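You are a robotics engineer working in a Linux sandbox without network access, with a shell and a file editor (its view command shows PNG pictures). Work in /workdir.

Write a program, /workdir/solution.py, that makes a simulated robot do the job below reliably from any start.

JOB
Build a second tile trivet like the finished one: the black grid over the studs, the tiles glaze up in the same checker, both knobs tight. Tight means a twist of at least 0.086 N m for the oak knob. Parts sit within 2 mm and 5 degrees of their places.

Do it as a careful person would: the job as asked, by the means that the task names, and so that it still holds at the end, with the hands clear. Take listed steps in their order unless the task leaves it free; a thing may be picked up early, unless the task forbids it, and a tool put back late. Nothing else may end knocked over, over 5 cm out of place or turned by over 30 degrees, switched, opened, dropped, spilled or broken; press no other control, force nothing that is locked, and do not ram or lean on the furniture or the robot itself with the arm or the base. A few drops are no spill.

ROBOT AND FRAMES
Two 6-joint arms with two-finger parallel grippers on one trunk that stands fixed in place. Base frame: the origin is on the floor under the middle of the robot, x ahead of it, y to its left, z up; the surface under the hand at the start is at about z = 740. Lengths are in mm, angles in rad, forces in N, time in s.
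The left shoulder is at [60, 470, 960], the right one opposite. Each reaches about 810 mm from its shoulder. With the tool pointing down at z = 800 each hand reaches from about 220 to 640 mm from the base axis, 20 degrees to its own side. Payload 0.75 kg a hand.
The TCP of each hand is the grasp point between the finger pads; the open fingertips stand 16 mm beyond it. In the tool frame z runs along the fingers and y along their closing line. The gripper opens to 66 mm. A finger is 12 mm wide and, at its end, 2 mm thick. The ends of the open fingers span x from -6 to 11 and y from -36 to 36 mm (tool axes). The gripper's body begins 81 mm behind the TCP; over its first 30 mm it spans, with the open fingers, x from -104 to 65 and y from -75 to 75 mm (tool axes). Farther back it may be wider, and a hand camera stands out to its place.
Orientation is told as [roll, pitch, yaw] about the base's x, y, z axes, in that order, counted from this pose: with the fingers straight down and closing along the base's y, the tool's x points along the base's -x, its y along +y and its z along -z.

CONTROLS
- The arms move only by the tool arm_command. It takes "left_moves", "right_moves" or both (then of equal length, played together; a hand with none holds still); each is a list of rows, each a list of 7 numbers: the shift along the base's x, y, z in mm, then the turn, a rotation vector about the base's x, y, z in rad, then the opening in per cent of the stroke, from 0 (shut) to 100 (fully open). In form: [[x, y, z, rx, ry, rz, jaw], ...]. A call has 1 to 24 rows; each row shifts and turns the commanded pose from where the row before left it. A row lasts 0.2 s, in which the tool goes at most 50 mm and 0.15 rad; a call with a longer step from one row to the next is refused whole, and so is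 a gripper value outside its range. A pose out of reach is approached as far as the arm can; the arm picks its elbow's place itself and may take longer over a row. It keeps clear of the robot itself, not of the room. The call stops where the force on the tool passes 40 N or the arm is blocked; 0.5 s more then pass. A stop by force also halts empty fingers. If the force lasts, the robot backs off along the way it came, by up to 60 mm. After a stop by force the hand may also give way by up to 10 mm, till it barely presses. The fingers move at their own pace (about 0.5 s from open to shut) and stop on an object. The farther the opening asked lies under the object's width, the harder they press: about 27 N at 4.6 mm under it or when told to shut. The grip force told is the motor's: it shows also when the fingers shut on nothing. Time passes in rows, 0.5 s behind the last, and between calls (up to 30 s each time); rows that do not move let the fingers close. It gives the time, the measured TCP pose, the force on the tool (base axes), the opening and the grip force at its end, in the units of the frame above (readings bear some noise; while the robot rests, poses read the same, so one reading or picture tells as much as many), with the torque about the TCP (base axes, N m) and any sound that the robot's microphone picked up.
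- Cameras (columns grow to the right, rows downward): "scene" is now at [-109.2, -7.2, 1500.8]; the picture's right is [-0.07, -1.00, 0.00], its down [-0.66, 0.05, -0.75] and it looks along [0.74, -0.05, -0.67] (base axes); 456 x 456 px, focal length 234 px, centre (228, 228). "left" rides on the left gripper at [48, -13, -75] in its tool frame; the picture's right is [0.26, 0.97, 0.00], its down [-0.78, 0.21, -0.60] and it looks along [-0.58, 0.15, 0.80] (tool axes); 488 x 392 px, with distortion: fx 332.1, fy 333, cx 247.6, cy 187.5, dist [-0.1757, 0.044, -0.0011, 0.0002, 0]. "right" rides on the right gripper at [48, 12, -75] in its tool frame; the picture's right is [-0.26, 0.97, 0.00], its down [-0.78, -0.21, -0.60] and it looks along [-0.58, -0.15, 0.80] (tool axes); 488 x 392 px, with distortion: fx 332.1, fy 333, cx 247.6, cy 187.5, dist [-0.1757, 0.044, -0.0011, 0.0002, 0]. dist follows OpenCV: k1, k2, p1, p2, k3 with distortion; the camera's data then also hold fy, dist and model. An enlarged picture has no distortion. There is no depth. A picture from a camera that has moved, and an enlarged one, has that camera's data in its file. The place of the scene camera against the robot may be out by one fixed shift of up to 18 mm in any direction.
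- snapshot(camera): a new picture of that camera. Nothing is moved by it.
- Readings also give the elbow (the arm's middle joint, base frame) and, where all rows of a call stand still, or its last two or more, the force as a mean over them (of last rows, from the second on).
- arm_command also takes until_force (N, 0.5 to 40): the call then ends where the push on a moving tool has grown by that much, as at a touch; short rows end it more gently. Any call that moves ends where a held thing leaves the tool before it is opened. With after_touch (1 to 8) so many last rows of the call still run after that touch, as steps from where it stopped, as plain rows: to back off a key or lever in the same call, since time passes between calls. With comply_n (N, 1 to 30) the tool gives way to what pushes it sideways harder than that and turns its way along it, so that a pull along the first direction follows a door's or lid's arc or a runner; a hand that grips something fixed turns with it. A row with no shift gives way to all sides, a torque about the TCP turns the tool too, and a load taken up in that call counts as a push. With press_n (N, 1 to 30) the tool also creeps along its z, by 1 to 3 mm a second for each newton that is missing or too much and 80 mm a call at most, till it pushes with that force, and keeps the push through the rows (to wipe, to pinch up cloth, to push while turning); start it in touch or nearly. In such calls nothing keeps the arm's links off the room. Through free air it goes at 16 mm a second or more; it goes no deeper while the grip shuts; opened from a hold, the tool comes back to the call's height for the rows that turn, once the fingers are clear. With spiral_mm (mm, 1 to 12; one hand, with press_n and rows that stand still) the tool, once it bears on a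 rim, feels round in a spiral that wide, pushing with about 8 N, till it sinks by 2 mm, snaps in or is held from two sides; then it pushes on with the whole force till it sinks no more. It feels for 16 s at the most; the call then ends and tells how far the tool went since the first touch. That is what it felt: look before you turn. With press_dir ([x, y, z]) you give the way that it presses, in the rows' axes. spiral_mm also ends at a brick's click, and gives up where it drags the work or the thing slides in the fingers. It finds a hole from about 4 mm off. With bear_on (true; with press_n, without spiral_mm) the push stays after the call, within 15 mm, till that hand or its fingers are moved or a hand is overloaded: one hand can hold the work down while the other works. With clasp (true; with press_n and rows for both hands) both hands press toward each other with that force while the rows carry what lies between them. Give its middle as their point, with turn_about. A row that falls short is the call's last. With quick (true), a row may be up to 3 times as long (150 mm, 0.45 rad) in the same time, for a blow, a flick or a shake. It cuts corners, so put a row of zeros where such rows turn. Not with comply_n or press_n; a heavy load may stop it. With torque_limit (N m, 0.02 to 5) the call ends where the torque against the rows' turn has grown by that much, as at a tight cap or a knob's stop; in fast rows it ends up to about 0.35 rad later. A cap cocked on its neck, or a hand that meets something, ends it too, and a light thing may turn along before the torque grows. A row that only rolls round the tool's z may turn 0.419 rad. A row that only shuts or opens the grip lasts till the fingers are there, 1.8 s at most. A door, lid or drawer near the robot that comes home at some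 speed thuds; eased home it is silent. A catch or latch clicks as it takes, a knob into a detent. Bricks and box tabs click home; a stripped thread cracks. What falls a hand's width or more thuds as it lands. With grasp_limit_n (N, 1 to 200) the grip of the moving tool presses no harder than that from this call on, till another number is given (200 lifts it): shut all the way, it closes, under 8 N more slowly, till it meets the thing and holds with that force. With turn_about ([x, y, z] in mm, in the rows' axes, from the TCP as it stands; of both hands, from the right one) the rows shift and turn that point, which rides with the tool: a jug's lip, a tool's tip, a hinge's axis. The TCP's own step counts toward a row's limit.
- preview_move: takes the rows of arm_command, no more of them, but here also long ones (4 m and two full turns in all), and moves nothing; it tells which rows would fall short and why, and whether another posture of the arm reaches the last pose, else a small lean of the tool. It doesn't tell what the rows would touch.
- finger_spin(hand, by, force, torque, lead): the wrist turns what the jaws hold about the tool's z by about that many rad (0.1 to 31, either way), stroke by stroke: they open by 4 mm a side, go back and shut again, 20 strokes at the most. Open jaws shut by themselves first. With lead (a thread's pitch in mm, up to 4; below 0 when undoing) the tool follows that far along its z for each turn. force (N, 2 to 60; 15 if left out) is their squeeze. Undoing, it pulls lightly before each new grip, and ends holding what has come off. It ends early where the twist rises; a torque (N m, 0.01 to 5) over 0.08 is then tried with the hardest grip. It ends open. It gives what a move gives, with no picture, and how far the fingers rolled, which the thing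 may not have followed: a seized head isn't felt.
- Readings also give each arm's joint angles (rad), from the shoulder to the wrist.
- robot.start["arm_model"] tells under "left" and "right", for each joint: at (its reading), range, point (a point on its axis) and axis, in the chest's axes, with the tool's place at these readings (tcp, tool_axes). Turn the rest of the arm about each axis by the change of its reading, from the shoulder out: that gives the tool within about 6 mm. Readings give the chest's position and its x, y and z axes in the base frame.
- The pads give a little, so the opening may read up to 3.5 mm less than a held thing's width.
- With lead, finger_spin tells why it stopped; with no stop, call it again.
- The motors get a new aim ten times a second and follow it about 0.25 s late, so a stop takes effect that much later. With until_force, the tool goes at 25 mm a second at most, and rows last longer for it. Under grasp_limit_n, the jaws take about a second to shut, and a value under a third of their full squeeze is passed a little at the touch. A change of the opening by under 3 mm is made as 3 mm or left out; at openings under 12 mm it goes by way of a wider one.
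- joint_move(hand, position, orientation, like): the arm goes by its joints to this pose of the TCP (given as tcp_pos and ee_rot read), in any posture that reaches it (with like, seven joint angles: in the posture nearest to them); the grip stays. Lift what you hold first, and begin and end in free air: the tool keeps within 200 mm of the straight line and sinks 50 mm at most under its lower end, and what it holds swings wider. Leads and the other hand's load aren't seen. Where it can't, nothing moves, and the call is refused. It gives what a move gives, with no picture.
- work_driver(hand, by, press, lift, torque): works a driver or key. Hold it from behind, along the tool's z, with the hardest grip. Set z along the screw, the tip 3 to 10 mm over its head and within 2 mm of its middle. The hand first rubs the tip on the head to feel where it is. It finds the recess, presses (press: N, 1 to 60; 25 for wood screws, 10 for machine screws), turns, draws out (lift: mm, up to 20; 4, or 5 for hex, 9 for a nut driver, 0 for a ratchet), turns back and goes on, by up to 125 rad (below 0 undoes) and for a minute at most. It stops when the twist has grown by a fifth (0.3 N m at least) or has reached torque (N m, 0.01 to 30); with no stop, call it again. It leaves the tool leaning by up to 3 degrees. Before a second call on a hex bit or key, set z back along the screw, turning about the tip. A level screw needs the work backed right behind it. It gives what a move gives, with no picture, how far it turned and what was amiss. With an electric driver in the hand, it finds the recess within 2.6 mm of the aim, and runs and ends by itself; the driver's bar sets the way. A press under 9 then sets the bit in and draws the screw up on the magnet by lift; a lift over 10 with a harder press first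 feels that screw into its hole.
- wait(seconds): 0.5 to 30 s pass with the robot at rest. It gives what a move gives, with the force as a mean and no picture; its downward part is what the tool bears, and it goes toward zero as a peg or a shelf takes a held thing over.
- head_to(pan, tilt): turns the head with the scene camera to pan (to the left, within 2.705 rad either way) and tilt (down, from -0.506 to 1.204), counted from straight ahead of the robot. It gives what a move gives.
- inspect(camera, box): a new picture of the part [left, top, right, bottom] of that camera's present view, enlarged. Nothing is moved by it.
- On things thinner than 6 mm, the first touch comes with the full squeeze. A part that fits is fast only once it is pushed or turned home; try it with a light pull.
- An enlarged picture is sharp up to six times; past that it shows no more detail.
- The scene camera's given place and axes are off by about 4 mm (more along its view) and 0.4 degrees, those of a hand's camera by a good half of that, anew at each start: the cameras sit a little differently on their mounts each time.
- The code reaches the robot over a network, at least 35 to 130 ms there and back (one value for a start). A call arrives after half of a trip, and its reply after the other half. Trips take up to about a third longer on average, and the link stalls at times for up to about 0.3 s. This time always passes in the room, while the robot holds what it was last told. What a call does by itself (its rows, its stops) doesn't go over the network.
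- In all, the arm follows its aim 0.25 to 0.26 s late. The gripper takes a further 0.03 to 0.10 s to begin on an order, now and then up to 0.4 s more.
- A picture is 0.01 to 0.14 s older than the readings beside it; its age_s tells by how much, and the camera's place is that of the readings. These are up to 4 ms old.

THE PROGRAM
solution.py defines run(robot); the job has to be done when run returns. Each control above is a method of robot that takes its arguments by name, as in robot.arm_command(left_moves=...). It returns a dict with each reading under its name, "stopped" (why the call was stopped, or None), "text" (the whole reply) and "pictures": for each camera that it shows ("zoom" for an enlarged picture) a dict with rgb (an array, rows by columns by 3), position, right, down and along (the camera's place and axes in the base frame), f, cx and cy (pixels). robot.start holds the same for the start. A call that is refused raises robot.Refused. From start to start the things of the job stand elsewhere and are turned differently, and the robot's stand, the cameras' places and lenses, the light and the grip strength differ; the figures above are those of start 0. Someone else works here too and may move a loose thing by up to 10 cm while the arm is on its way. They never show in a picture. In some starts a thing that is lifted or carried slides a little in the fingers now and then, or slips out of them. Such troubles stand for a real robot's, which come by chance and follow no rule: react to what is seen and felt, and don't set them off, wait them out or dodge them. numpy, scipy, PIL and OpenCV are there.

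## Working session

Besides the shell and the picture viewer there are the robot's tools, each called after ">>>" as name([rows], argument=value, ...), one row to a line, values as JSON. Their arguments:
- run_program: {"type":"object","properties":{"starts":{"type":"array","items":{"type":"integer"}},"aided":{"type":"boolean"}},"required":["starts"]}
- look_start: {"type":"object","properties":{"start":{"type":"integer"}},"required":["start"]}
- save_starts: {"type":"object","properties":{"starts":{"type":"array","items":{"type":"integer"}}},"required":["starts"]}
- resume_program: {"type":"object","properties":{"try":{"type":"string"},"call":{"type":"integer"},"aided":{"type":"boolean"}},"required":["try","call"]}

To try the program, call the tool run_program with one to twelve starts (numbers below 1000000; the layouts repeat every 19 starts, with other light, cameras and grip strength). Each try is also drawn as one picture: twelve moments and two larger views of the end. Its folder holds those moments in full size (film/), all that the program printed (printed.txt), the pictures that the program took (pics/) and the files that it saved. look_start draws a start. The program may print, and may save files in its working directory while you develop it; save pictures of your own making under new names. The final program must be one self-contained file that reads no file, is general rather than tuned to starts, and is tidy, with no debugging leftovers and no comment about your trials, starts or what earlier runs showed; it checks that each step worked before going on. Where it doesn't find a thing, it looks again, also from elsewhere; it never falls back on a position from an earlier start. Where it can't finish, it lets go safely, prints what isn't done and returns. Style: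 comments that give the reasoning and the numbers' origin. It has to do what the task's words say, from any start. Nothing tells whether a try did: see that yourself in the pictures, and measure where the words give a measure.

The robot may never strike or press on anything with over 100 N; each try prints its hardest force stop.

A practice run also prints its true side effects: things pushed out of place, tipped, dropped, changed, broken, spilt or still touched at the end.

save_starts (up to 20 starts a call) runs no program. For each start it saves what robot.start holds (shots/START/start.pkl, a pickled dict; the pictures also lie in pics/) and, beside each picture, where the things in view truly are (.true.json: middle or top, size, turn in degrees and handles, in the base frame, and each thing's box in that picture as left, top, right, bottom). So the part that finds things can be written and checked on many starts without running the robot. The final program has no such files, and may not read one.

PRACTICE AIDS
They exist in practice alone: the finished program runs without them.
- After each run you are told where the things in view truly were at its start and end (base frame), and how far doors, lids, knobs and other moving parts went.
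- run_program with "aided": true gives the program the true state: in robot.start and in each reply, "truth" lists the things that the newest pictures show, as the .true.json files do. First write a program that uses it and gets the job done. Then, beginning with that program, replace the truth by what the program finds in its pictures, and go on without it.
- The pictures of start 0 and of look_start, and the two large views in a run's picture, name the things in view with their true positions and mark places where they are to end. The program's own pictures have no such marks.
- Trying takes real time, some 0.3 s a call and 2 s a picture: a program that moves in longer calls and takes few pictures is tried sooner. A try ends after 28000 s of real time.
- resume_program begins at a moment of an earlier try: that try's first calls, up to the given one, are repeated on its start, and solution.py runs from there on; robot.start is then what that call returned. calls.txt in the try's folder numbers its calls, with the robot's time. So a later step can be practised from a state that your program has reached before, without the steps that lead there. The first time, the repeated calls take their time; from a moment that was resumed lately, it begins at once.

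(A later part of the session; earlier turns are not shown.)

```bash
cd /workdir && cat dev/f_survey.py dev/g_grasp.py
```

```text
# ---------------------------------------------------------------- the table, seen from the head

CELL = 2.0      # mm, of the plan views; they span all that the arms reach and the finished trivet
PLAN = np.stack(np.meshgrid(np.arange(170, 940, CELL), np.arange(-720, 660, CELL), indexing='ij'), -1)


def ramp(value, low, high):
    return np.clip((value - low) / (high - low), 0, 1).astype(np.float32)


def plate_gap(T, points):
    """How far points lie outside the outline of a plinth or grid at T, seen from above."""
    local = abs((points[..., :2] - T[:2, 3]) @ rot(UP * yaw_of(T))[:2, :2])
    return np.minimum((local - BODY / 2).max(-1), (local - (LENGTH / 2, TAB / 2)).max(-1))


def pocket_pose(T, pocket):
    return T @ pose((PITCH * pocket[0], PITCH * pocket[1], 0))


def look_up(image, points):
    """A plan view's values under these points."""
    return sample(image, ((points[:, :2] - PLAN[0, 0]) / CELL)[None, :, ::-1])[0]


def peaks(score, least, apart):
    """The cells of the plan that beat all others within so many mm, the best first."""
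    left, found = np.where(score > least, score, 0), []
    while left.max() > 0 and len(found) < 40:
        found.append(np.unravel_index(left.argmax(), left.shape))
        left[norm(PLAN - PLAN[found[-1]]) < apart] = 0
    return found


def distinct(sightings):
    """The best first, and without second finds of one part."""
    kept = []
    for seen in sorted(sightings, key=lambda seen: -seen.support):
        if all(norm(middle_of(seen) - middle_of(other)) > 22 for other in kept):
            kept.append(seen)
    return kept


def patch(radius):
    """The points of a square of cells round the origin."""
    steps = np.arange(-radius, radius + 1, CELL)
    return np.stack(np.meshgrid(steps, steps, indexing='ij'), -1)


def stands_out(image, inside, outside):
    kernel = inside / inside.sum() - outside / outside.sum()
    return cv2.filter2D(image, -1, kernel.astype(np.float32))


class Colours:
    """A picture's colours, as logarithms against the grey of the table, which is seen at the given spots.

    On that scale green less blue is 1.05 for the plinth, 0.85 for a knob, 0.5 for a tile's bare
    underside and 0.35 for a board; green less red is 0.4 for a green tile; the grid's brightness
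    is -1.8, and a cream tile differs from the table by 0.1 at the most.
    """

    def __init__(self, view, camera, spots):
        self.view, self.camera = view, camera
        pixels = self.pixels(np.pad(spots, ((0, 0), (0, 1)), constant_values=TABLE))[None, ::5]
        table = sample(view.log, pixels)[sample(view.free, pixels, cv2.INTER_NEAREST) > 0]
        table = table if len(table) else view.log.reshape(-1, 3)
        self.log = view.log - np.median(table[table[:, 2] >= np.percentile(table[:, 2], 55)], 0)
        self.orange, self.green = self.log @ np.float32(ORANGE), self.log @ np.float32(GREEN)
        self.bright = self.log[..., 1].copy()

    def pixels(self, points):
        return self.view.pixels(apply(inv(self.camera.pose), points))

    def kinds(self, points, slack=0.0):
        """Which of a table of points show each material. Slack allows for sheen and for light from the wood nearby."""
        orange, green, bright = (sample(image, self.pixels(points)) for image in (self.orange, self.green, self.bright))
        return {'green': (green > 0.15 - slack) & (bright > -1.3 - 2 * slack) & (orange > -0.15 - slack),
                'cream': (abs(orange) < 0.22 + slack) & (abs(green) < 0.12 + slack / 2) & (bright > -0.5 - 4 * slack),
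                'clay': (abs(orange - 0.5) < 0.15 + slack) & (green < -0.1), 'oak': orange > 0.65}

    def colour_at(self, T, height, radius=10):
        """The material that fills a square so high over the pose T; None if it is mixed."""
        kinds = self.kinds(apply(T @ pose(UP * height), np.pad(patch(radius), ((0, 0), (0, 0), (0, 1)))))
        return next((kind for kind, mask in kinds.items() if mask.mean() > 0.82), None)


def glazed(tile, pictures, others):
    """Give a tile that was found by its outline the glaze and the upper side that explain its faces best.

    Pockets and corners of boards have such outlines too, so the support falls by what stays unexplained.
    """
    steps = np.linspace(-0.4, 0.4, 5)
    block = np.stack(np.meshgrid(steps, steps, steps), -1).reshape(-1, 3)
    options = [(shape, colour, side) for colour, shape in TILE_SHAPES.items() for side in (1, -1)]
    explained, whole = np.zeros(len(options)), 1e-6
    for picture in pictures:
        eye = picture.camera.position
        ray = unit(apply(inv(tile.pose), eye) - centre_of(tile.shape))
        normals = np.sign(ray) * np.eye(3)      # of the three faces that show
        local = (block * (1 - abs(normals[:, None])) + normals[:, None] / 2) * (TILE, TILE, TILE_TOP)
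        points = apply(tile.pose, local + centre_of(tile.shape))
        weights = (abs(ray) * (TILE_TOP, TILE_TOP, TILE))[:, None] * np.ones(len(block))
        for other in others:
            into = inv(other.pose)
            weights *= ~other.shape.hides(apply(into, points.reshape(-1, 3)), apply(into, eye)).reshape(3, -1)
        kinds = picture.kinds(points, 0.1)
        explained += [(weights[:2] * kinds[colour][:2]).sum() + weights[2] @ kinds[colour if side * ray[2] > 0 else 'clay'][2]
                      for _, colour, side in options]
        whole += weights.sum()
    shape, _, side = options[explained.argmax()]
    return Sighting(shape, facing(tile, side * tile.pose[:3, 2]).pose, tile.support - max(0.0, 0.75 - explained.max() / whole))


def plausible(part, others):
    """Cut the support of a pose that sinks into the table or the other things, or hangs in the air."""
    corners = apply(part.pose, np.vstack(part.shape.corners))
    points = ((corners + corners[:, None]) / 2).reshape(-1, 3)
    height = points[:, 2].min() - TABLE
    # The grid's solid fills its pockets too, so a part may well sink into that.
    gaps = [max(other.shape.gap(apply(inv(other.pose), points)), -np.inf if other.shape in WIDTHS.keys() - {GRID_SHAPE} else 0)
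            for other in others]
    return part._replace(support=part.support - 0.05 * (max(0.0, -3 - min(height + 3, *gaps)) + max(0.0, min(height - BOARD, *gaps) - 3)))


class Survey(Colours):
    """What one wide, sharp picture of the head camera shows."""

    def __init__(self, view, camera):
        super().__init__(view, camera, PLAN[(abs(PLAN - (510, 0)) < (190, 500)).all(-1)])
        orange, green, bright = (self.plan(cv2.GaussianBlur(image, (0, 0), 1.5), 0)
                                 for image in (self.orange, self.green, self.bright))
        self.bare = (abs(orange) < 0.18) & (abs(green) < 0.12) & (bright > -0.7)
        # The table begins where most of the strip ahead of the robot has its colour for 20 mm on end.
        share = (self.bare & (bright > -0.2))[:, abs(PLAN[0, :, 1]) < 300].mean(1)
        self.edge = PLAN[np.argmax(np.minimum.reduce([share[k:k - 10] for k in range(10)]) > 0.5), 0, 0]

    def plan(self, image, height, shift=np.eye(4)):
        """The image as seen from above, true for what lies so high over the table."""
        return sample(image, self.pixels(apply(shift, np.dstack([PLAN, np.full(PLAN.shape[:2], TABLE + height)]))))

    def table_near(self, point):
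        return PLAN[self.bare & (PLAN[..., 0] > self.edge + 10) & (norm(PLAN - point[:2]) < 180)]

    def plates(self, likeness, height, pockets, least):
        """Rough poses at which the outline of a plinth or grid fits a colour, the best first."""
        image, points, yaws = self.plan(likeness, height), patch(150), np.radians(np.arange(0, 180, 4))
        scores = []
        for yaw in yaws:
            local = points @ rot(UP * yaw)[:2, :2]
            gap = plate_gap(np.eye(4), local)
            hole = pockets & (abs(wrap(local, PITCH)).max(-1) < POCKET / 2) & (abs(local).max(-1) < BODY / 2)
            scores.append(stands_out(image, (gap < 0) & ~hole, hole | (abs(gap - 12) < 8)))
        return [flat_pose(*PLAN[cell], TABLE, yaws[np.argmax([score[cell] for score in scores])])
                for cell in peaks(np.max(scores, 0), least, 150)]

    def plinths(self):
        return self.plates(ramp(self.orange, 0.5, 0.75), PLINTH_TOP / 2, False, 0.55)

    def grids(self):
        return self.plates(ramp(self.bright, -0.9, -1.4), RAILS + GRID_TOP / 2, True, 0.35)

    def candidates(self, score, least, taken):
        """The peaks of a score that lie on the table and off the plates in taken (pose, margin)."""
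        score[PLAN[..., 0] < self.edge] = 0
        for T, margin in taken:
            score[plate_gap(T, PLAN) < margin] = 0
        return [PLAN[cell] for cell in peaks(score, least, 28)]

    def tiles(self, taken):
        # Cream is a little brighter or a little yellower than the bare table round it.
        smooth = cv2.GaussianBlur(self.log, (0, 0), 1.5)
        warm, bare = self.plan(smooth @ np.float32([1.0, 0.0, -0.6]), 18), self.bare.astype(np.float32)
        table = self.plan(smooth @ np.float32([1.0, 0.0, -0.6]), 0)
        warm -= cv2.GaussianBlur(table * bare, (0, 0), 25) / (cv2.GaussianBlur(bare, (0, 0), 25) + 0.01)
        orange, green = (self.plan(smooth @ np.float32(tint), 18) for tint in (ORANGE, GREEN))
        likeness = {'green': ramp(green, 0.1, 0.25),
                    'cream': (0.5 + 0.5 * ramp(warm, 0.01, 0.04)) * ramp(orange, 0.25, 0.18) * ramp(abs(green), 0.15, 0.08)}
        distance, found, least = norm(patch(44)), [], {'green': 0.5, 'cream': 0.68}
        for colour, image in likeness.items():
            score = stands_out(image, distance < 17, abs(distance - 36) < 7)
            for spot in self.candidates(score, 0.3, taken):
                if self.colour_at(flat_pose(*spot, TABLE, 0), 18) == colour:
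                    seen = best_stance(self.view, self.camera.pose, TILE_SHAPES[colour], TILE_STANCES[:2], [np.r_[spot, TABLE + 14]])
                    if (seen.support > least[colour] and upright(seen) and 2 < middle_of(seen)[2] - TABLE < 32
                            and self.colour_at(seen.pose, TILE_TOP, 16) == colour):
                        found.append(seen)
        return distinct(found)

    def knobs(self, taken):
        distance = norm(patch(40))
        score = stands_out(self.plan(ramp(self.orange, 0.5, 0.75), 22), distance < 15, abs(distance - 33) < 6)
        found = [best_stance(self.view, self.camera.pose, KNOB_SHAPE, KNOB_STANCES, [np.r_[spot, TABLE + 20]])
                 for spot in self.candidates(score, 0.55, taken)]
        return distinct(seen for seen in found if seen.support > 0.6)

    def changes(self, before, shift, known):
        """Points at which a part has come to lie, or has gone, since an earlier survey; but for the known parts.

        The shift takes the trivet back to where it stood then.
        """
        unexplained = np.ones(self.bright.shape, np.float32)
        for part in known:
            corners = self.pixels(apply(part.pose, np.vstack(part.shape.corners)))
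            cv2.fillConvexPoly(unexplained, cv2.convexHull(corners.round().astype(np.int32)), 0)
        steps = [difference(self.plan(self.log, 25) - before.plan(before.log, 25, T)) for T in (np.eye(4), shift)]
        # Grain and soft shadows stay under 0.15; a thing that has been nudged leaves only thin lines.
        changed = ramp(np.minimum(*steps), 0.1, 0.25) * self.plan(cv2.erode(unexplained, np.ones((5, 5))), 25)
        score = cv2.GaussianBlur(cv2.morphologyEx(changed, cv2.MORPH_OPEN, np.ones((4, 4))), (0, 0), 6)
        score *= score == cv2.dilate(score, np.ones((9, 9)))
        return [np.r_[spot, TABLE + 25] for spot in self.candidates(score, 0.2, [])]

    def along_ray(self, point, heights):
        """The head tells depth poorly: what it sees at a point may lie at these heights over the table as well."""
        ray = point - self.camera.position
        return [point + ray * (TABLE + height - point[2]) / ray[2] for height in heights]

    def room(self, plinth, tiles):
        """For each cell, how far off the nearest thing but the plinth is (below 0 inside one)."""
        bare, eye = self.bare | (PLAN[..., 0] < self.edge + 6), self.camera.position
        for height in np.linspace(0, PLINTH_TOP + TILE_TOP, 5):      # the plinth hides some table behind it
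            bare |= plate_gap(plinth, PLAN + (eye[:2] - PLAN) * height / (eye[2] - TABLE)) < 5
        bare = cv2.morphologyEx(bare.astype(np.uint8), cv2.MORPH_CLOSE, np.ones((4, 4), np.uint8))
        for tile in tiles:
            bare[norm(PLAN - tile.pose[:2, 3]) < 0.65 * TILE] = 0
        gaps = [cv2.distanceTransform(side, cv2.DIST_L2, 5) * CELL for side in (bare, 1 - bare)]
        return gaps[0] - gaps[1]


def joined(pieces):
    """Pictures side by side, each brought to the exposure of the one before."""
    whole = pieces[0].astype(np.float32)
    for piece in pieces[1:]:
        gain = np.median((whole[:, -3:].mean(1) + 1) / (piece[:, :3].mean(1) + 1), 0)
        whole = np.hstack([whole, piece * gain.astype(np.float32)])
    return whole


class Head:
    """The scene camera. It is aimed once, so that its errors stay the same."""

    def __init__(self, robot, belief):
        self.robot = robot
        robot.head_to(pan=0.0, tilt=0.95)       # puts the near half of the table mid-picture
        self.wide = View(robot.snapshot(camera='scene')['pictures']['scene'])
        self.camera = Body(belief, self.wide.told, [10.0] * 3 + [0.007] * 3)

    def look(self, points, focal):
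        """A picture that holds these points, pieced together from enlarged ones of this focal length."""
        size = len(self.wide.colour)
        side = max(int(size * self.wide.focal[0] / focal), size // 6)
        pixels = np.clip(self.wide.pixels(apply(inv(self.camera.pose), points)), 0, size)
        counts = np.clip(np.ceil(np.ptp(pixels, axis=0) / side), 1, size // side).astype(int)
        left, top = np.clip((pixels.min(0) + pixels.max(0) - counts * side) / 2, 0, size - counts * side)
        pieces = [[self.robot.inspect(camera='scene', box=[u, v, u + side, v + side])['pictures']['zoom']
                   for u in range(int(left), int(left) + counts[0] * side, side)]
                  for v in range(int(top), int(top) + counts[1] * side, side)]
        rows = [joined([piece['rgb'] for piece in row]).swapaxes(0, 1) for row in pieces]
        return View(dict(pieces[0][0], rgb=joined(rows).swapaxes(0, 1)))

    def survey(self):
        corners = [(*PLAN[i, j], TABLE) for i in (0, -1) for j in (0, -1)]
        return Survey(self.look(corners, 900), self.camera)


# ---------------------------------------------------------------- choosing a grasp
# A hold is the tool's pose in the frame of the part that it grips.

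Plan = namedtuple('Plan', 'cost arm part hold goal')
TILTS = np.array([0.0, -0.17, 0.17, -0.34, 0.34, -0.5, 0.5])
WIDTHS = {PLINTH_SHAPE: TAB, GRID_SHAPE: PITCH - POCKET, KNOB_SHAPE: 2 * HEAD_RADIUS,
          **{shape: TILE for shape in TILE_SHAPES.values()}}


def hold_at(point, tilt):
    """Fingertips at the point, closing along y and leaning toward +x, with the camera on the -x side."""
    return pose(point, rot(-LEFT * tilt) @ FINGERS_DOWN) @ pose(-FINGERTIP)


# The tips go half-way down a tile, which leaves them over the grid when it sits in its pocket.
TILE_HOLDS = [hold_at((0, 0, 6.5), tilt) for tilt in TILTS]
# The grid is pinched by a bar of its middle pocket, on the line of its holes, so that it hangs in balance.
GRID_HOLDS = [spun(QUARTER) @ hold_at((0, side * PITCH / 2, -2), tilt) for side in (-1, 1) for tilt in TILTS]
TAB_HOLDS = [spun(turn) @ hold_at((side * 106, 0, 7), tilt) for turn in (0, np.pi) for side in (-1, 1) for tilt in TILTS]
# To be turned, a knob has to lie on the tool's axis. The pads meet the head's rim 5 mm from their ends;
# further up they would wedge under it.
SPINNING_HOLD = pose((0, 0, 27), FINGERS_DOWN)
KNOB_HOLDS = [hold_at((0, 0, 18), tilt) @ pose(UP * 6) for tilt in TILTS]
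# A fallen tile or knob is taken across its middle or its head, from any side.
TURNING_HOLDS = [[hold_at(UP * height, tilt) @ pose(UP * deeper) for tilt in np.radians(np.arange(-180, 180, 5))]
                 for height, deeper in ((TILE_TOP / 2, 0), (22, 5))]
GRIPPER_BODY = [(x, y, -81) for x in (-104, -20, 65) for y in (-75, -38, 0, 38, 75)]


def look_alikes(part):
    """The poses that differ from a part's only by its symmetry. Among a knob's is one with its y level."""
    T, count = part.pose, 4 if part.shape in TILE_SHAPES.values() else 2
    if part.shape is KNOB_SHAPE:
        T, count = T @ spun(bearing(T[2, :2]) * (tilt_of(T) > 0.1)), 12
    return [T @ spun(2 * np.pi * k / count) for k in range(count)]


def opening_for(shape):
    """7 mm of room for each finger."""
    return min(OPEN, WIDTHS[shape] + 14)


def cheapest(options, cost):
    return min(((cost(option), option) for option in options), key=lambda entry: entry[0], default=(np.inf, None))


def effort(arm, T, opening, obstacles=()):
    """What it costs to come down to the tool pose T: awkward joints, a slanted view, things in the way."""
    fingers = apply(T, np.vstack([finger_section(opening, side, back) for side in (-1, 1) for back in (0, 8, 16, 30)]))
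    body = apply(T, GRIPPER_BODY)
    if T[2, 2] > -0.5 or body[:, 2].min() < TABLE + 10:
        return np.inf
    cost = arm.strain(T, raised(T, 70))
    if cost == np.inf:
        return cost
    # The tool's x falls when the camera's side goes down, which gives a flat view of the work.
    cost += 1.5 * (1 - T[2, 2] ** 2) + 0.8 * max(0.0, -T[2, 0]) + 3 * max(0.0, abs(T[2, 1]) - 0.3)
    for other in obstacles:
        cost += 4 * ramp(other.shape.gap(apply(inv(other.pose), np.vstack([fingers, body]))), 4, -4)
    # Low over the table there are boards and cloths, and a wall stands beyond y = -650.
    return cost + 3 * ramp(body[:, 2].min() - TABLE, 35, 10) + 2 * ramp(abs(body[:, 1]).max(), 620, 660)


def effort_to_take(arm, part, hold, obstacles):
    """The cost of taking a part by a hold, and which of the part's look-alike poses goes with it."""
    near = [other for other in obstacles if 12 < norm(other.pose[:3, 3] - part.pose[:3, 3]) < 250]
    now = arm.pose
    return cheapest(look_alikes(part), lambda T: effort(arm, T @ hold, opening_for(part.shape), near)
                    + 0.05 * norm(twist_between(now, T @ hold)[3:]))


def dipped(arm, seat, shift, height, dip=0.11):
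    """A tile over its seat, shifted toward one corner and dipped by it; that dip lowers it by 4.4 mm.

    Pressing down makes the soft arm skid away from its shoulder, so it is the corner that lies that way.
    """
    corner = np.copysign((1, 1, 0), -apply(inv(seat), arm.pivots[1]))
    return seat @ pose(shift * corner + UP * height, rot(np.cross(UP, corner) * dip))


def plan_carry(arms, parts, holds, goal, obstacles):
    """The best way for one arm to take one of the parts to the goal; None if there is none."""
    best, shape = Plan(8.0, *[None] * 4), parts[0].shape

    def effort_to_put(T):
        dip = arm.strain(dipped(arm, T, 3, 8) @ hold) if shape in TILE_SHAPES.values() else 0.0
        return effort(arm, T @ hold, WIDTHS[shape]) + 0.5 * dip

    for arm in arms:
        for hold in holds:
            put, end = cheapest(look_alikes(Sighting(shape, goal, 1)), effort_to_put)
            for part in parts:
                if put < best.cost:
                    take, start = effort_to_take(arm, part, hold, obstacles)
                    if put + take < best.cost:
                        best = Plan(put + take, arm, part._replace(pose=start), hold, end)
    return best if best.arm else None


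def resting(shape, spot, axes):
    """The pose in which a part with these axes just touches the table, with its middle over the spot."""
    return pose(np.r_[spot - (axes @ centre_of(shape))[:2], TABLE - (np.vstack(shape.corners) @ axes[2]).min()], axes)


def plan_turn(arms, part, room, obstacles):
    """The best way to set a fallen part down on bare table, a quarter turn nearer to upright if that can be done.

    The hand takes it leaning one way and leaves it leaning the other; the last 0.1 rad it tips by itself.
    """
    best, shape = Plan(30.0, *[None] * 4), part.shape
    stances = [(6 * turns, axes) for turns, angle in enumerate((0.1, QUARTER + 0.1, np.pi))
               for side in (-1, 1) for axes in tipped(side * angle, 8)]

    def crowding(T):
        """What isn't bare table is taken to be up to 35 mm high."""
        body = apply(T, GRIPPER_BODY)
        return 3 * (ramp(body[:, 2] - TABLE, 50, 20) * ramp(look_up(room, body), 25, 0)).max()

    for arm in arms:
        score = 300 + np.minimum(room, 70) - 0.3 * abs(norm(PLAN - arm.pivots[1, :2]) - 380) - 0.1 * abs(PLAN[..., 1])
        spots = [PLAN[cell] for cell in peaks(score * (room > 40), 0, 80)[:3]]
        goals = [(left, resting(shape, spot, axes)) for spot in spots for left, axes in stances]
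        for hold in TURNING_HOLDS[shape is KNOB_SHAPE]:
            take, start = effort_to_take(arm, part, hold, obstacles)
            if take < best.cost:
                take += crowding(start @ hold)
                put, goal = cheapest((goal for goal in goals if take + goal[0] < best.cost), lambda goal: goal[0]
                                     + effort(arm, goal[1] @ hold, WIDTHS[shape]) + crowding(goal[1] @ hold))
                if take + put < best.cost:
                    best = Plan(take + put, arm, part._replace(pose=start), hold, goal[1])
    return best if best.arm else None
```

```bash
cd /workdir && sed -n 1,370p dev/h_job.py
```

```text
# ---------------------------------------------------------------- the job

CRUISE = TABLE + 115     # height of an empty hand's TCP on its way; the tallest thing in reach has 66 mm
STUDS = (-STUD_X, STUD_X)
Stock = namedtuple('Stock', 'survey plinth loose')      # the plinth's pose is in the head camera's frame


def on_seat(seat, T, period, shift, turn):
    """Whether a part at T, which looks the same after each turn by period, lies on a seat within these bounds."""
    local = inv(seat) @ T
    return max(norm(local[:2, 3]), local[2, 3], -local[2, 3] / 2) < shift and max(tilt_of(local), abs(wrap(yaw_of(local), period))) < turn


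class Job:
    def __init__(self, robot):
        self.robot, self.belief = robot, Belief()
        self.arms = [Arm(robot, self.belief, side) for side in ('left', 'right')]
        self.head = Head(robot, self.belief)
        self.plinth, self.grid, self.pin, self.piece = (Body(self.belief, np.eye(4), np.ones(6), None, shape)
                                                        for shape in (PLINTH_SHAPE, GRID_SHAPE, STUD_SHAPE, None))
        self.survey, self.complete = None, None      # the latest survey, and the latest that showed all parts
        self.pattern, self.model = None, None        # each pocket's colour, and the finished trivet's pose
        self.loose, self.doubted = [], []            # the parts still to be built in, and where a grasp failed
        self.calibrated, self.held, self.drags = set(), None, 0
        self.bare, self.filled, self.tight = set(), set(), set()      # pockets whose floor shows; pockets done; studs done

    # ---- what is where

    @property
    def grid_on(self):
        return self.grid.parent is self.plinth

    def seat(self, pocket):
        return pocket_pose(self.grid.pose, pocket)

    def stud(self, x):
        """Where a knob ends up on the stud at x."""
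        return self.plinth.pose @ pose((x, 0, PLINTH_TOP + GRID_TOP))

    def fitted(self):
        """The plinth, the grid and the parts that are built in."""
        return ([self.plinth, self.grid]
                + [Sighting(TILE_SHAPES[self.pattern[pocket]], self.seat(pocket), 1) for pocket in self.filled]
                + [Sighting(KNOB_SHAPE, self.stud(x), 1) for x in self.tight])

    def around(self, T):
        """The things that may hide, or be in the way of, a tile or knob at T."""
        return self.fitted()[:2] + [other for other in self.fitted()[2:] + self.loose
                                    if 12 < norm(other.pose[:3, 3] - T[:3, 3]) < 250]

    def set_filled(self, pockets):
        self.filled = set(pockets)
        self.grid.shape = grid_shape(POCKETS - self.filled)

    def find(self, body, guesses, view, others=()):
        """Start a plate anew from the first of the guesses (pose, sigmas) that the head's picture bears out."""
        def misfit(guess):
            body.put(*guess)
            return 0.05 * guess[1][2] ** 0.5 - body.fit(view, self.head.camera, others)[2]
        guess = cheapest(guesses, misfit)[1]
        if guess is not None:
            body.put(*guess)
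        if guess is None or not body.see(view, self.head.camera, others):
            raise Trouble('the plinth or the grid is not to be seen')

    def read_model(self, survey, grids):
        """Read the checker off the finished trivet. Once ours is full too, ours is the nearer one."""
        for T in sorted(grids, key=lambda T: -T[0, 3]):
            seen = {pocket: survey.colour_at(pocket_pose(T, pocket), PLINTH_TOP + 8, 6) for pocket in POCKETS}
            for colours in (('green', 'cream'), ('cream', 'green')):
                pattern = {pocket: colours[sum(pocket) % 2] for pocket in POCKETS}
                if len(seen.items() & pattern.items()) >= 7:
                    self.pattern, self.model = pattern, T
                    return
        if self.pattern is None:
            raise Trouble('the finished trivet is not to be seen')

    def find_plates(self, survey):
        if self.grid_on:
            self.plinth.loosen(lying(3, 0.03, 0, 0))
            if self.grid.see(survey.view, self.head.camera, self.fitted()):
                return
        grids, plinths = survey.grids(), survey.plinths()[:1]
        if plinths:
            self.find(self.plinth, [(T, lying(6, 0.05)) for T in plinths], survey.view)
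        self.read_model(survey, grids)
        grids = [T for T in grids if norm(T[:3, 3] - self.model[:3, 3]) > 60][:1]
        # The grid lies on its rails or on the plinth, unless it has slipped or hangs on the studs.
        self.find(self.grid, [(raised(T, height), sigmas) for T in grids for height, sigmas in
                              ((RAILS, lying(6, 0.05, 0.7)), (5, lying(10, 0.05, 5, 0.1)), (30, lying(10, 0.05, 6, 0.1)))],
                  survey.view, self.fitted()[2:])
        if not plinths:
            below = flat_pose(*self.grid.position[:2], TABLE, yaw_of(self.grid.pose))
            self.find(self.plinth, [(below, lying(3, 0.03)), (below, lying(15, 0.15))], survey.view, [self.grid])
        self.check_grid()

    def check_grid(self):
        """If the grid lies over the studs, it moves with the plinth from now on."""
        seat = raised(self.plinth.pose, PLINTH_TOP)
        if on_seat(seat, self.grid.pose, np.pi, 5.0, 0.04):
            self.plinth.put(self.plinth.pose, lying(1, 0.01))
            self.grid.put(seat, lying(0.4, 0.003, 0.1, 0.001), self.plinth)
        return self.grid_on

    def take_stock(self):
        for arm in self.arms:
            arm.park()
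        survey = self.head.survey()
        if self.survey is None:      # the head camera is up to 18 mm off, till a part of known size places it
            for T in survey.plinths()[:1]:
                self.find(self.plinth, [(T, lying(6, 0.05))], survey.view)
            survey = Survey(survey.view, self.head.camera)
        self.survey = survey
        self.find_plates(survey)
        taken = [(self.model, 45), (self.plinth.pose, 10)]
        self.loose = survey.tiles(taken) + survey.knobs(taken)
        if self.grid_on:
            self.check_pockets(survey)
        wanted = len(POCKETS - self.filled) + len(STUDS) - len(self.tight)
        if self.complete is None or sum(self.sure(part) for part in self.loose) >= wanted:
            self.complete = Stock(survey, inv(self.head.camera.pose) @ self.plinth.pose, list(self.loose))

    def plinth_corners(self):
        return apply(self.plinth.pose, np.vstack(PLINTH_SHAPE.corners) * (1.2, 1.2, 2))

    def check_tile(self, view, camera, pocket):
        """Whether a tile lies flat in this pocket, and the support for that."""
        seat = self.seat(pocket)
        seen = try_pose(view, camera.pose, TILE_SHAPES[self.pattern[pocket]], seat, lying(2.5, 0.04, 1.5, 0.08), self.around(seat))
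        # A seated tile is seen within 1.4 mm and 0.06 rad; one edge left on the pocket's wall tilts it by 0.14 rad.
        return seen.support > 0.7 and on_seat(seat, seen.pose, QUARTER, 2.2, 0.07), seen.support

    def check_pockets(self, survey):
        """See which pockets hold the right tile. Where something lies over one, it counts as it did before."""
        shown = {pocket: survey.colour_at(self.seat(pocket), TILE_TOP, 6) for pocket in POCKETS}
        if set(shown.values()) != {'oak'}:
            view = self.head.look(self.plinth_corners(), 1400)
            self.see_plate(self.head, view, self.grid)
            for pocket in sorted(POCKETS):
                seated, support = self.check_tile(view, self.head.camera, pocket)
                if seated and shown[pocket] == self.pattern[pocket]:
                    self.set_filled(self.filled | {pocket})
                elif (support > 0.85 and not seated) or (support < 0.5 and shown[pocket] == 'oak'):
                    self.set_filled(self.filled - {pocket})
        self.bare = {pocket for pocket in POCKETS - self.filled if shown[pocket] == 'oak'}

    def sure(self, part):
        """Whether the head's word for a loose part will do. Specks on the table can pass for cream up to 0.75."""
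        middle = middle_of(part)
        return (part.support > (0.66 if part.shape is TILE_SHAPES['green'] else 0.8) and tilt_of(part.pose) < 0.1
                and plate_gap(self.plinth.pose, middle) > 35 and all(norm(middle - point) > 20 for point in self.doubted))

    def likely_places(self, parts):
        """Where the parts that the head isn't sure of may be, the likeliest first."""
        then = self.complete
        points = [middle_of(part) for part in parts if not self.sure(part)]
        shift = self.head.camera.pose @ then.plinth @ inv(self.plinth.pose)
        points += self.survey.changes(then.survey, shift, self.fitted()[2:] + self.loose)
        # A part that slipped lies near where it was held last; where one lay before, there is likely nothing now.
        return sorted(points, key=lambda point: norm(point - self.piece.position)
                      + 300 * any(norm(point - middle_of(part)) < 22 for part in then.loose))

    def look_closer(self, shape, point, turn):
        """Look from a hand for a tile or knob that the head saw at a point; None if no new one is there."""
        arm = cheapest(self.arms, lambda arm: norm(point - arm.pivots[1]))[1]
        self.use(arm)
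        if not self.face(arm, point, 200, turn, steep=True):
            return None
        view, known = arm.look(), self.fitted() + self.loose
        pictures = [self.survey, Colours(view, arm.camera, self.survey.table_near(point))]

        def judge(seen):
            return plausible(seen if shape is KNOB_SHAPE else glazed(seen, pictures, known), known)

        if plate_gap(self.grid.pose, point) < 60:
            self.see_plate(arm, view, self.grid)
        seen = best_stance(view, arm.camera.pose, shape, stances_of(shape), self.survey.along_ray(point, (11, 25, 39)), known, 7, judge)
        new = all(norm(middle_of(seen) - middle_of(part)) > 11 for part in known[2:])
        return seen if new and seen.support > (0.72 if shape is KNOB_SHAPE else 0.82) else None

    def gather(self, shapes, count):
        """Make sure of so many loose parts of these shapes: by the head, else by a hand from above, else from aside."""
        parts = [part for part in self.loose if part.shape in shapes]
        found = [part for part in parts if self.sure(part)][:count]
        self.loose = [part for part in self.loose if part.shape not in shapes] + found
        points = self.likely_places(parts)[:8] if len(found) < count else []
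        for turn, point in [(turn, point) for turn in (0.0, 1.0) for point in points]:
            if len(found) < count and all(norm(point - middle_of(part)) > 12 for part in found):
                seen = self.look_closer(shapes[0], point, turn)
                if seen is not None:
                    found.append(seen)
                    self.loose.append(seen)
        return found

    def see_plate(self, arm, view, plate):
        """Place the plinth or the grid by a hand's picture; if it isn't there, look round its place."""
        others = self.around(raised(plate.pose, -30)) + ([self.piece] if self.piece.parent else [])
        for shift in (0, 5):
            (plate.parent if plate.parent is self.plinth else plate).loosen(lying(shift, shift / 100, 0, 0))
            if plate.see(view, arm.camera, others) or plate.support == OUT_OF_VIEW:
                return
        raise Trouble('the plinth or the grid is not where it was')

    def face(self, arm, point, distance, turn, steep=False):
        """Aim the arm's camera at a point from so far off, if it can. With the fingers down, it looks 36 degrees aslant."""
        def vantage(yaw, tilt):
            T = spun(bearing(point - arm.pivots[1]) + yaw) @ hold_at((0, 0, 0), tilt)
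            return pose(T[:3, 3] + point - apply(T @ arm.mount, UP * distance), T[:3, :3])

        options = [vantage(yaw, tilt) for yaw in (turn, -turn) for tilt in (-0.4, -0.2, 0.0, 0.2, 0.4)]
        cost, T = cheapest([raised(T, max(0.0, CRUISE - T[2, 3])) for T in options],
                           lambda T: effort(arm, T, OPEN) - 2 * steep * T[2, 0])
        if cost < np.inf:
            arm.jaw = OPEN
            arm.travel(T, CRUISE)
        return cost < np.inf

    def use(self, arm):
        """Clear the other arm away. Before an arm's first work, two looks at the trivet calibrate it."""
        for other in self.arms:
            if other is not arm:
                other.park()
        if arm in self.calibrated:
            return
        plate = self.grid if self.grid_on else self.plinth
        for distance, turn in ((340, 0.0), (260, 0.5)):
            if self.face(arm, plate.position, distance, turn):
                self.see_plate(arm, arm.look(calibrate=True), plate)
        self.calibrated.add(arm)

    # ---- taking and leaving things

    def grab(self, arm, body, hold):
        """From above the body: go down, shut the fingers, and check by the opening that they have it."""
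        arm.move(raised(body.pose @ hold, 2), 12)
        arm.settle(body.pose @ hold, 1.6, 20, 4)
        arm.grip(0)
        if abs(arm.width - WIDTHS[body.shape]) > 4:
            raise Trouble('the fingers did not get hold of the part')
        self.held = Plan(0, arm, body, hold, body.pose)
        # The fingers centre and square what they grip; only a miss along their pads stays.
        miss = (inv(body.pose @ hold) @ arm.pose)[:3, 3] * (1, 0, 1)
        body.put(arm.pose @ inv(hold @ pose(miss)), [1.0, 0.4, 1.0, 0.015, 0.03 if body is self.grid else 0.012, 0.015], arm)

    def see_held(self, view):
        """Place the held part in the hand, where it may have slid."""
        arm, body = self.held.arm, self.held.part
        if abs(arm.width - WIDTHS[body.shape]) > 4:
            raise Trouble('the part has slipped out of the fingers')
        # Seen face-on, a part's tilt shows only weakly: it counts as turned only if that fits clearly better.
        body.loosen([0.8, 0.2, 0.8, 0.003, 0.006, 0.003])
        firm, cov = body.fit(view, arm.camera)[2], self.belief.cov.copy()
        if firm < 0.8:
            body.loosen([4, 0.5, 4, 0.03, 0.15, 0.03])
            if body.fit(view, arm.camera)[2] < firm + 0.1:
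                self.belief.cov = cov
        if not body.see(view, arm.camera, needed=0.45):
            raise Trouble('the part is not to be seen between the fingers')

    def tool_for(self, T):
        """The tool's pose that brings the held part to T."""
        return T @ inv(self.held.part.local)

    def release(self, room=8.0, back=0.0):
        """Open the fingers by so many mm, lift the hand clear, and stand back by so many mm to look."""
        arm, body = self.held.arm, self.held.part
        arm.grip(min(OPEN, WIDTHS[body.shape] + room))
        body.put(body.pose, [2, 2, 2, 0.03, 0.03, 0.03])
        self.held = None
        arm.arrive(arm.way_through([raised(arm.pose, 28), arm.stood_back(raised(arm.pose, 45), back)], 15))

    def set_down(self, T):
        """Lower the held part till it stands at T, and leave it there."""
        arm = self.held.arm
        arm.move(self.tool_for(raised(T, 6)), 15)
        arm.settle(self.tool_for(raised(T, 4)), 2.0, 20, 3)
        arm.push([self.tool_for(raised(T, -2))], 3)
        self.release(14)

    def approach(self, plan):
        """Go over the part of a plan and look at it from the hand; gives what is seen there."""
        arm, part = plan.arm, plan.part
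        self.use(arm)
        arm.jaw = opening_for(part.shape)
        # From straight above, a part shows no sides and lies at the picture's rim; so the hand stands back.
        arm.travel(arm.stood_back(raised(part.pose @ plan.hold, 70), 35), CRUISE)
        seen = best_stance(arm.look(), arm.camera.pose, part.shape, stances_of(part.shape), [middle_of(part)], self.around(part.pose))
        if seen.support < 0.6 or not upright(seen):
            self.doubted.append(middle_of(part))
            raise Trouble('a part is not where it was')
        self.loose = [other for other in self.loose if norm(middle_of(other) - middle_of(part)) > 12] + [seen]
        return seen

    def take(self, plan):
        """Grip the tile or knob of a plan."""
        arm, part, piece = plan.arm, plan.part, self.piece
        self.use(arm)
        arm.jaw = opening_for(part.shape)
        self.loose = [other for other in self.loose if norm(middle_of(other) - middle_of(part)) > 1]
        piece.shape = part.shape
        piece.put(part.pose, lying(3, 0.04, 2, 0.004 if tilt_of(part.pose) < 0.03 else 0.1))
        way = twist_between(arm.pose, part.pose @ plan.hold)
        if norm(way[:2]) > 60 or norm(way[3:]) > 0.3:
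            arm.travel(raised(part.pose @ plan.hold, 70), CRUISE)
        # The last look is from just over the part, in case it has been moved in the meantime.
        arm.move(raised(part.pose @ plan.hold, 26), 15)
        self.doubted.append(middle_of(part))
        if not piece.see(arm.look(), arm.camera, self.around(part.pose)):
            raise Trouble('a part is not where it was')
        self.grab(arm, piece, plan.hold)
        self.doubted.pop()

    def set_aside(self, part):
        """Take a part that has fallen, and stand it on bare table, as near to upright as one grasp can."""
        plinth = self.plinth.pose
        tiles = [other for other in self.loose if other.shape is not KNOB_SHAPE]
        room = np.minimum.reduce([self.survey.room(plinth, tiles), plate_gap(plinth, PLAN), PLAN[..., 0] - self.survey.edge])
        plan = plan_turn(self.arms, part, np.float32(room), self.fitted() + self.loose)
        if plan is None:
            raise Trouble('a part lies where no hand gets at it')
        self.take(plan)
        arm = plan.arm
        arm.move(raised(arm.pose, max(25, TABLE + 80 - middle_of(part)[2])), 10)
        T = self.tool_for(raised(plan.goal, 55))
        arm.travel(T, T[2, 3])
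        self.see_held(arm.look())
        self.set_down(plan.goal)

    def carry(self, plate, place, height):
        """Carry the held part low, so that it would not fall far, to so high over a place on the plate."""
        T = self.tool_for(raised(plate.pose @ place, height))
        self.held.arm.travel(T, T[2, 3])
        return self.look_over()

    def look_over(self):
        """Place both the held part and the trivet by one picture, so that the arm's errors drop out."""
        view = self.held.arm.look()
        self.see_held(view)
        self.see_plate(self.held.arm, view, self.grid)
        return view

    def touched(self):
        """The trivet slides at a few newtons, and the grid has some play on the studs."""
        self.plinth.loosen(lying(2, 0.02, 0, 0))
        self.grid.loosen(lying(0.3, 0.002, 0, 0))

    # ---- the plinth

    def plan_drag(self):
        """Where the plinth has to go for the arms to reach all of it from above, and by which way."""
        room = np.float32(np.minimum(self.survey.room(self.plinth.pose, self.loose), PLAN[..., 0] - self.survey.edge + 4))
        rim = np.vstack([PLINTH_SHAPE.samples[::3, :3], *PLINTH_SHAPE.corners])
        here = np.r_[self.plinth.position[:2], yaw_of(self.plinth.pose)]
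        spots = PLAN[::3, ::3][norm(PLAN[::3, ::3] - here[:2]) < 260]

        def crowding(x, y, yaw):
            """How much is missing of 10 mm of room all round."""
            return max(0.0, 10 - look_up(room, apply(flat_pose(x, y, TABLE, yaw), rim)).min())

        # Crosswise, each stud is near one arm, and the body can come close to the table's edge.
        _, goal = cheapest(spots, lambda spot: max(norm(spot - arm.pivots[1, :2]) for arm in self.arms)
                           + 30 * crowding(*spot, QUARTER))
        turn = wrap(QUARTER - here[2], np.pi)
        if norm(goal - here[:2]) < 20 and abs(turn) < 0.15:
            return None
        options = []
        for yaw in here[2] + np.array([turn, turn - np.copysign(np.pi, turn)]):
            # It turns on the way to some spot that has room for that, and goes straight from there.
            ways = (np.vstack([np.linspace(here, (*spot, yaw), 9), np.linspace((*spot, yaw), (*goal, yaw), 5)[1:]])
                    for spot in spots[::7] if norm(spot - here[:2]) + norm(spot - goal) < norm(goal - here[:2]) + 60)
```

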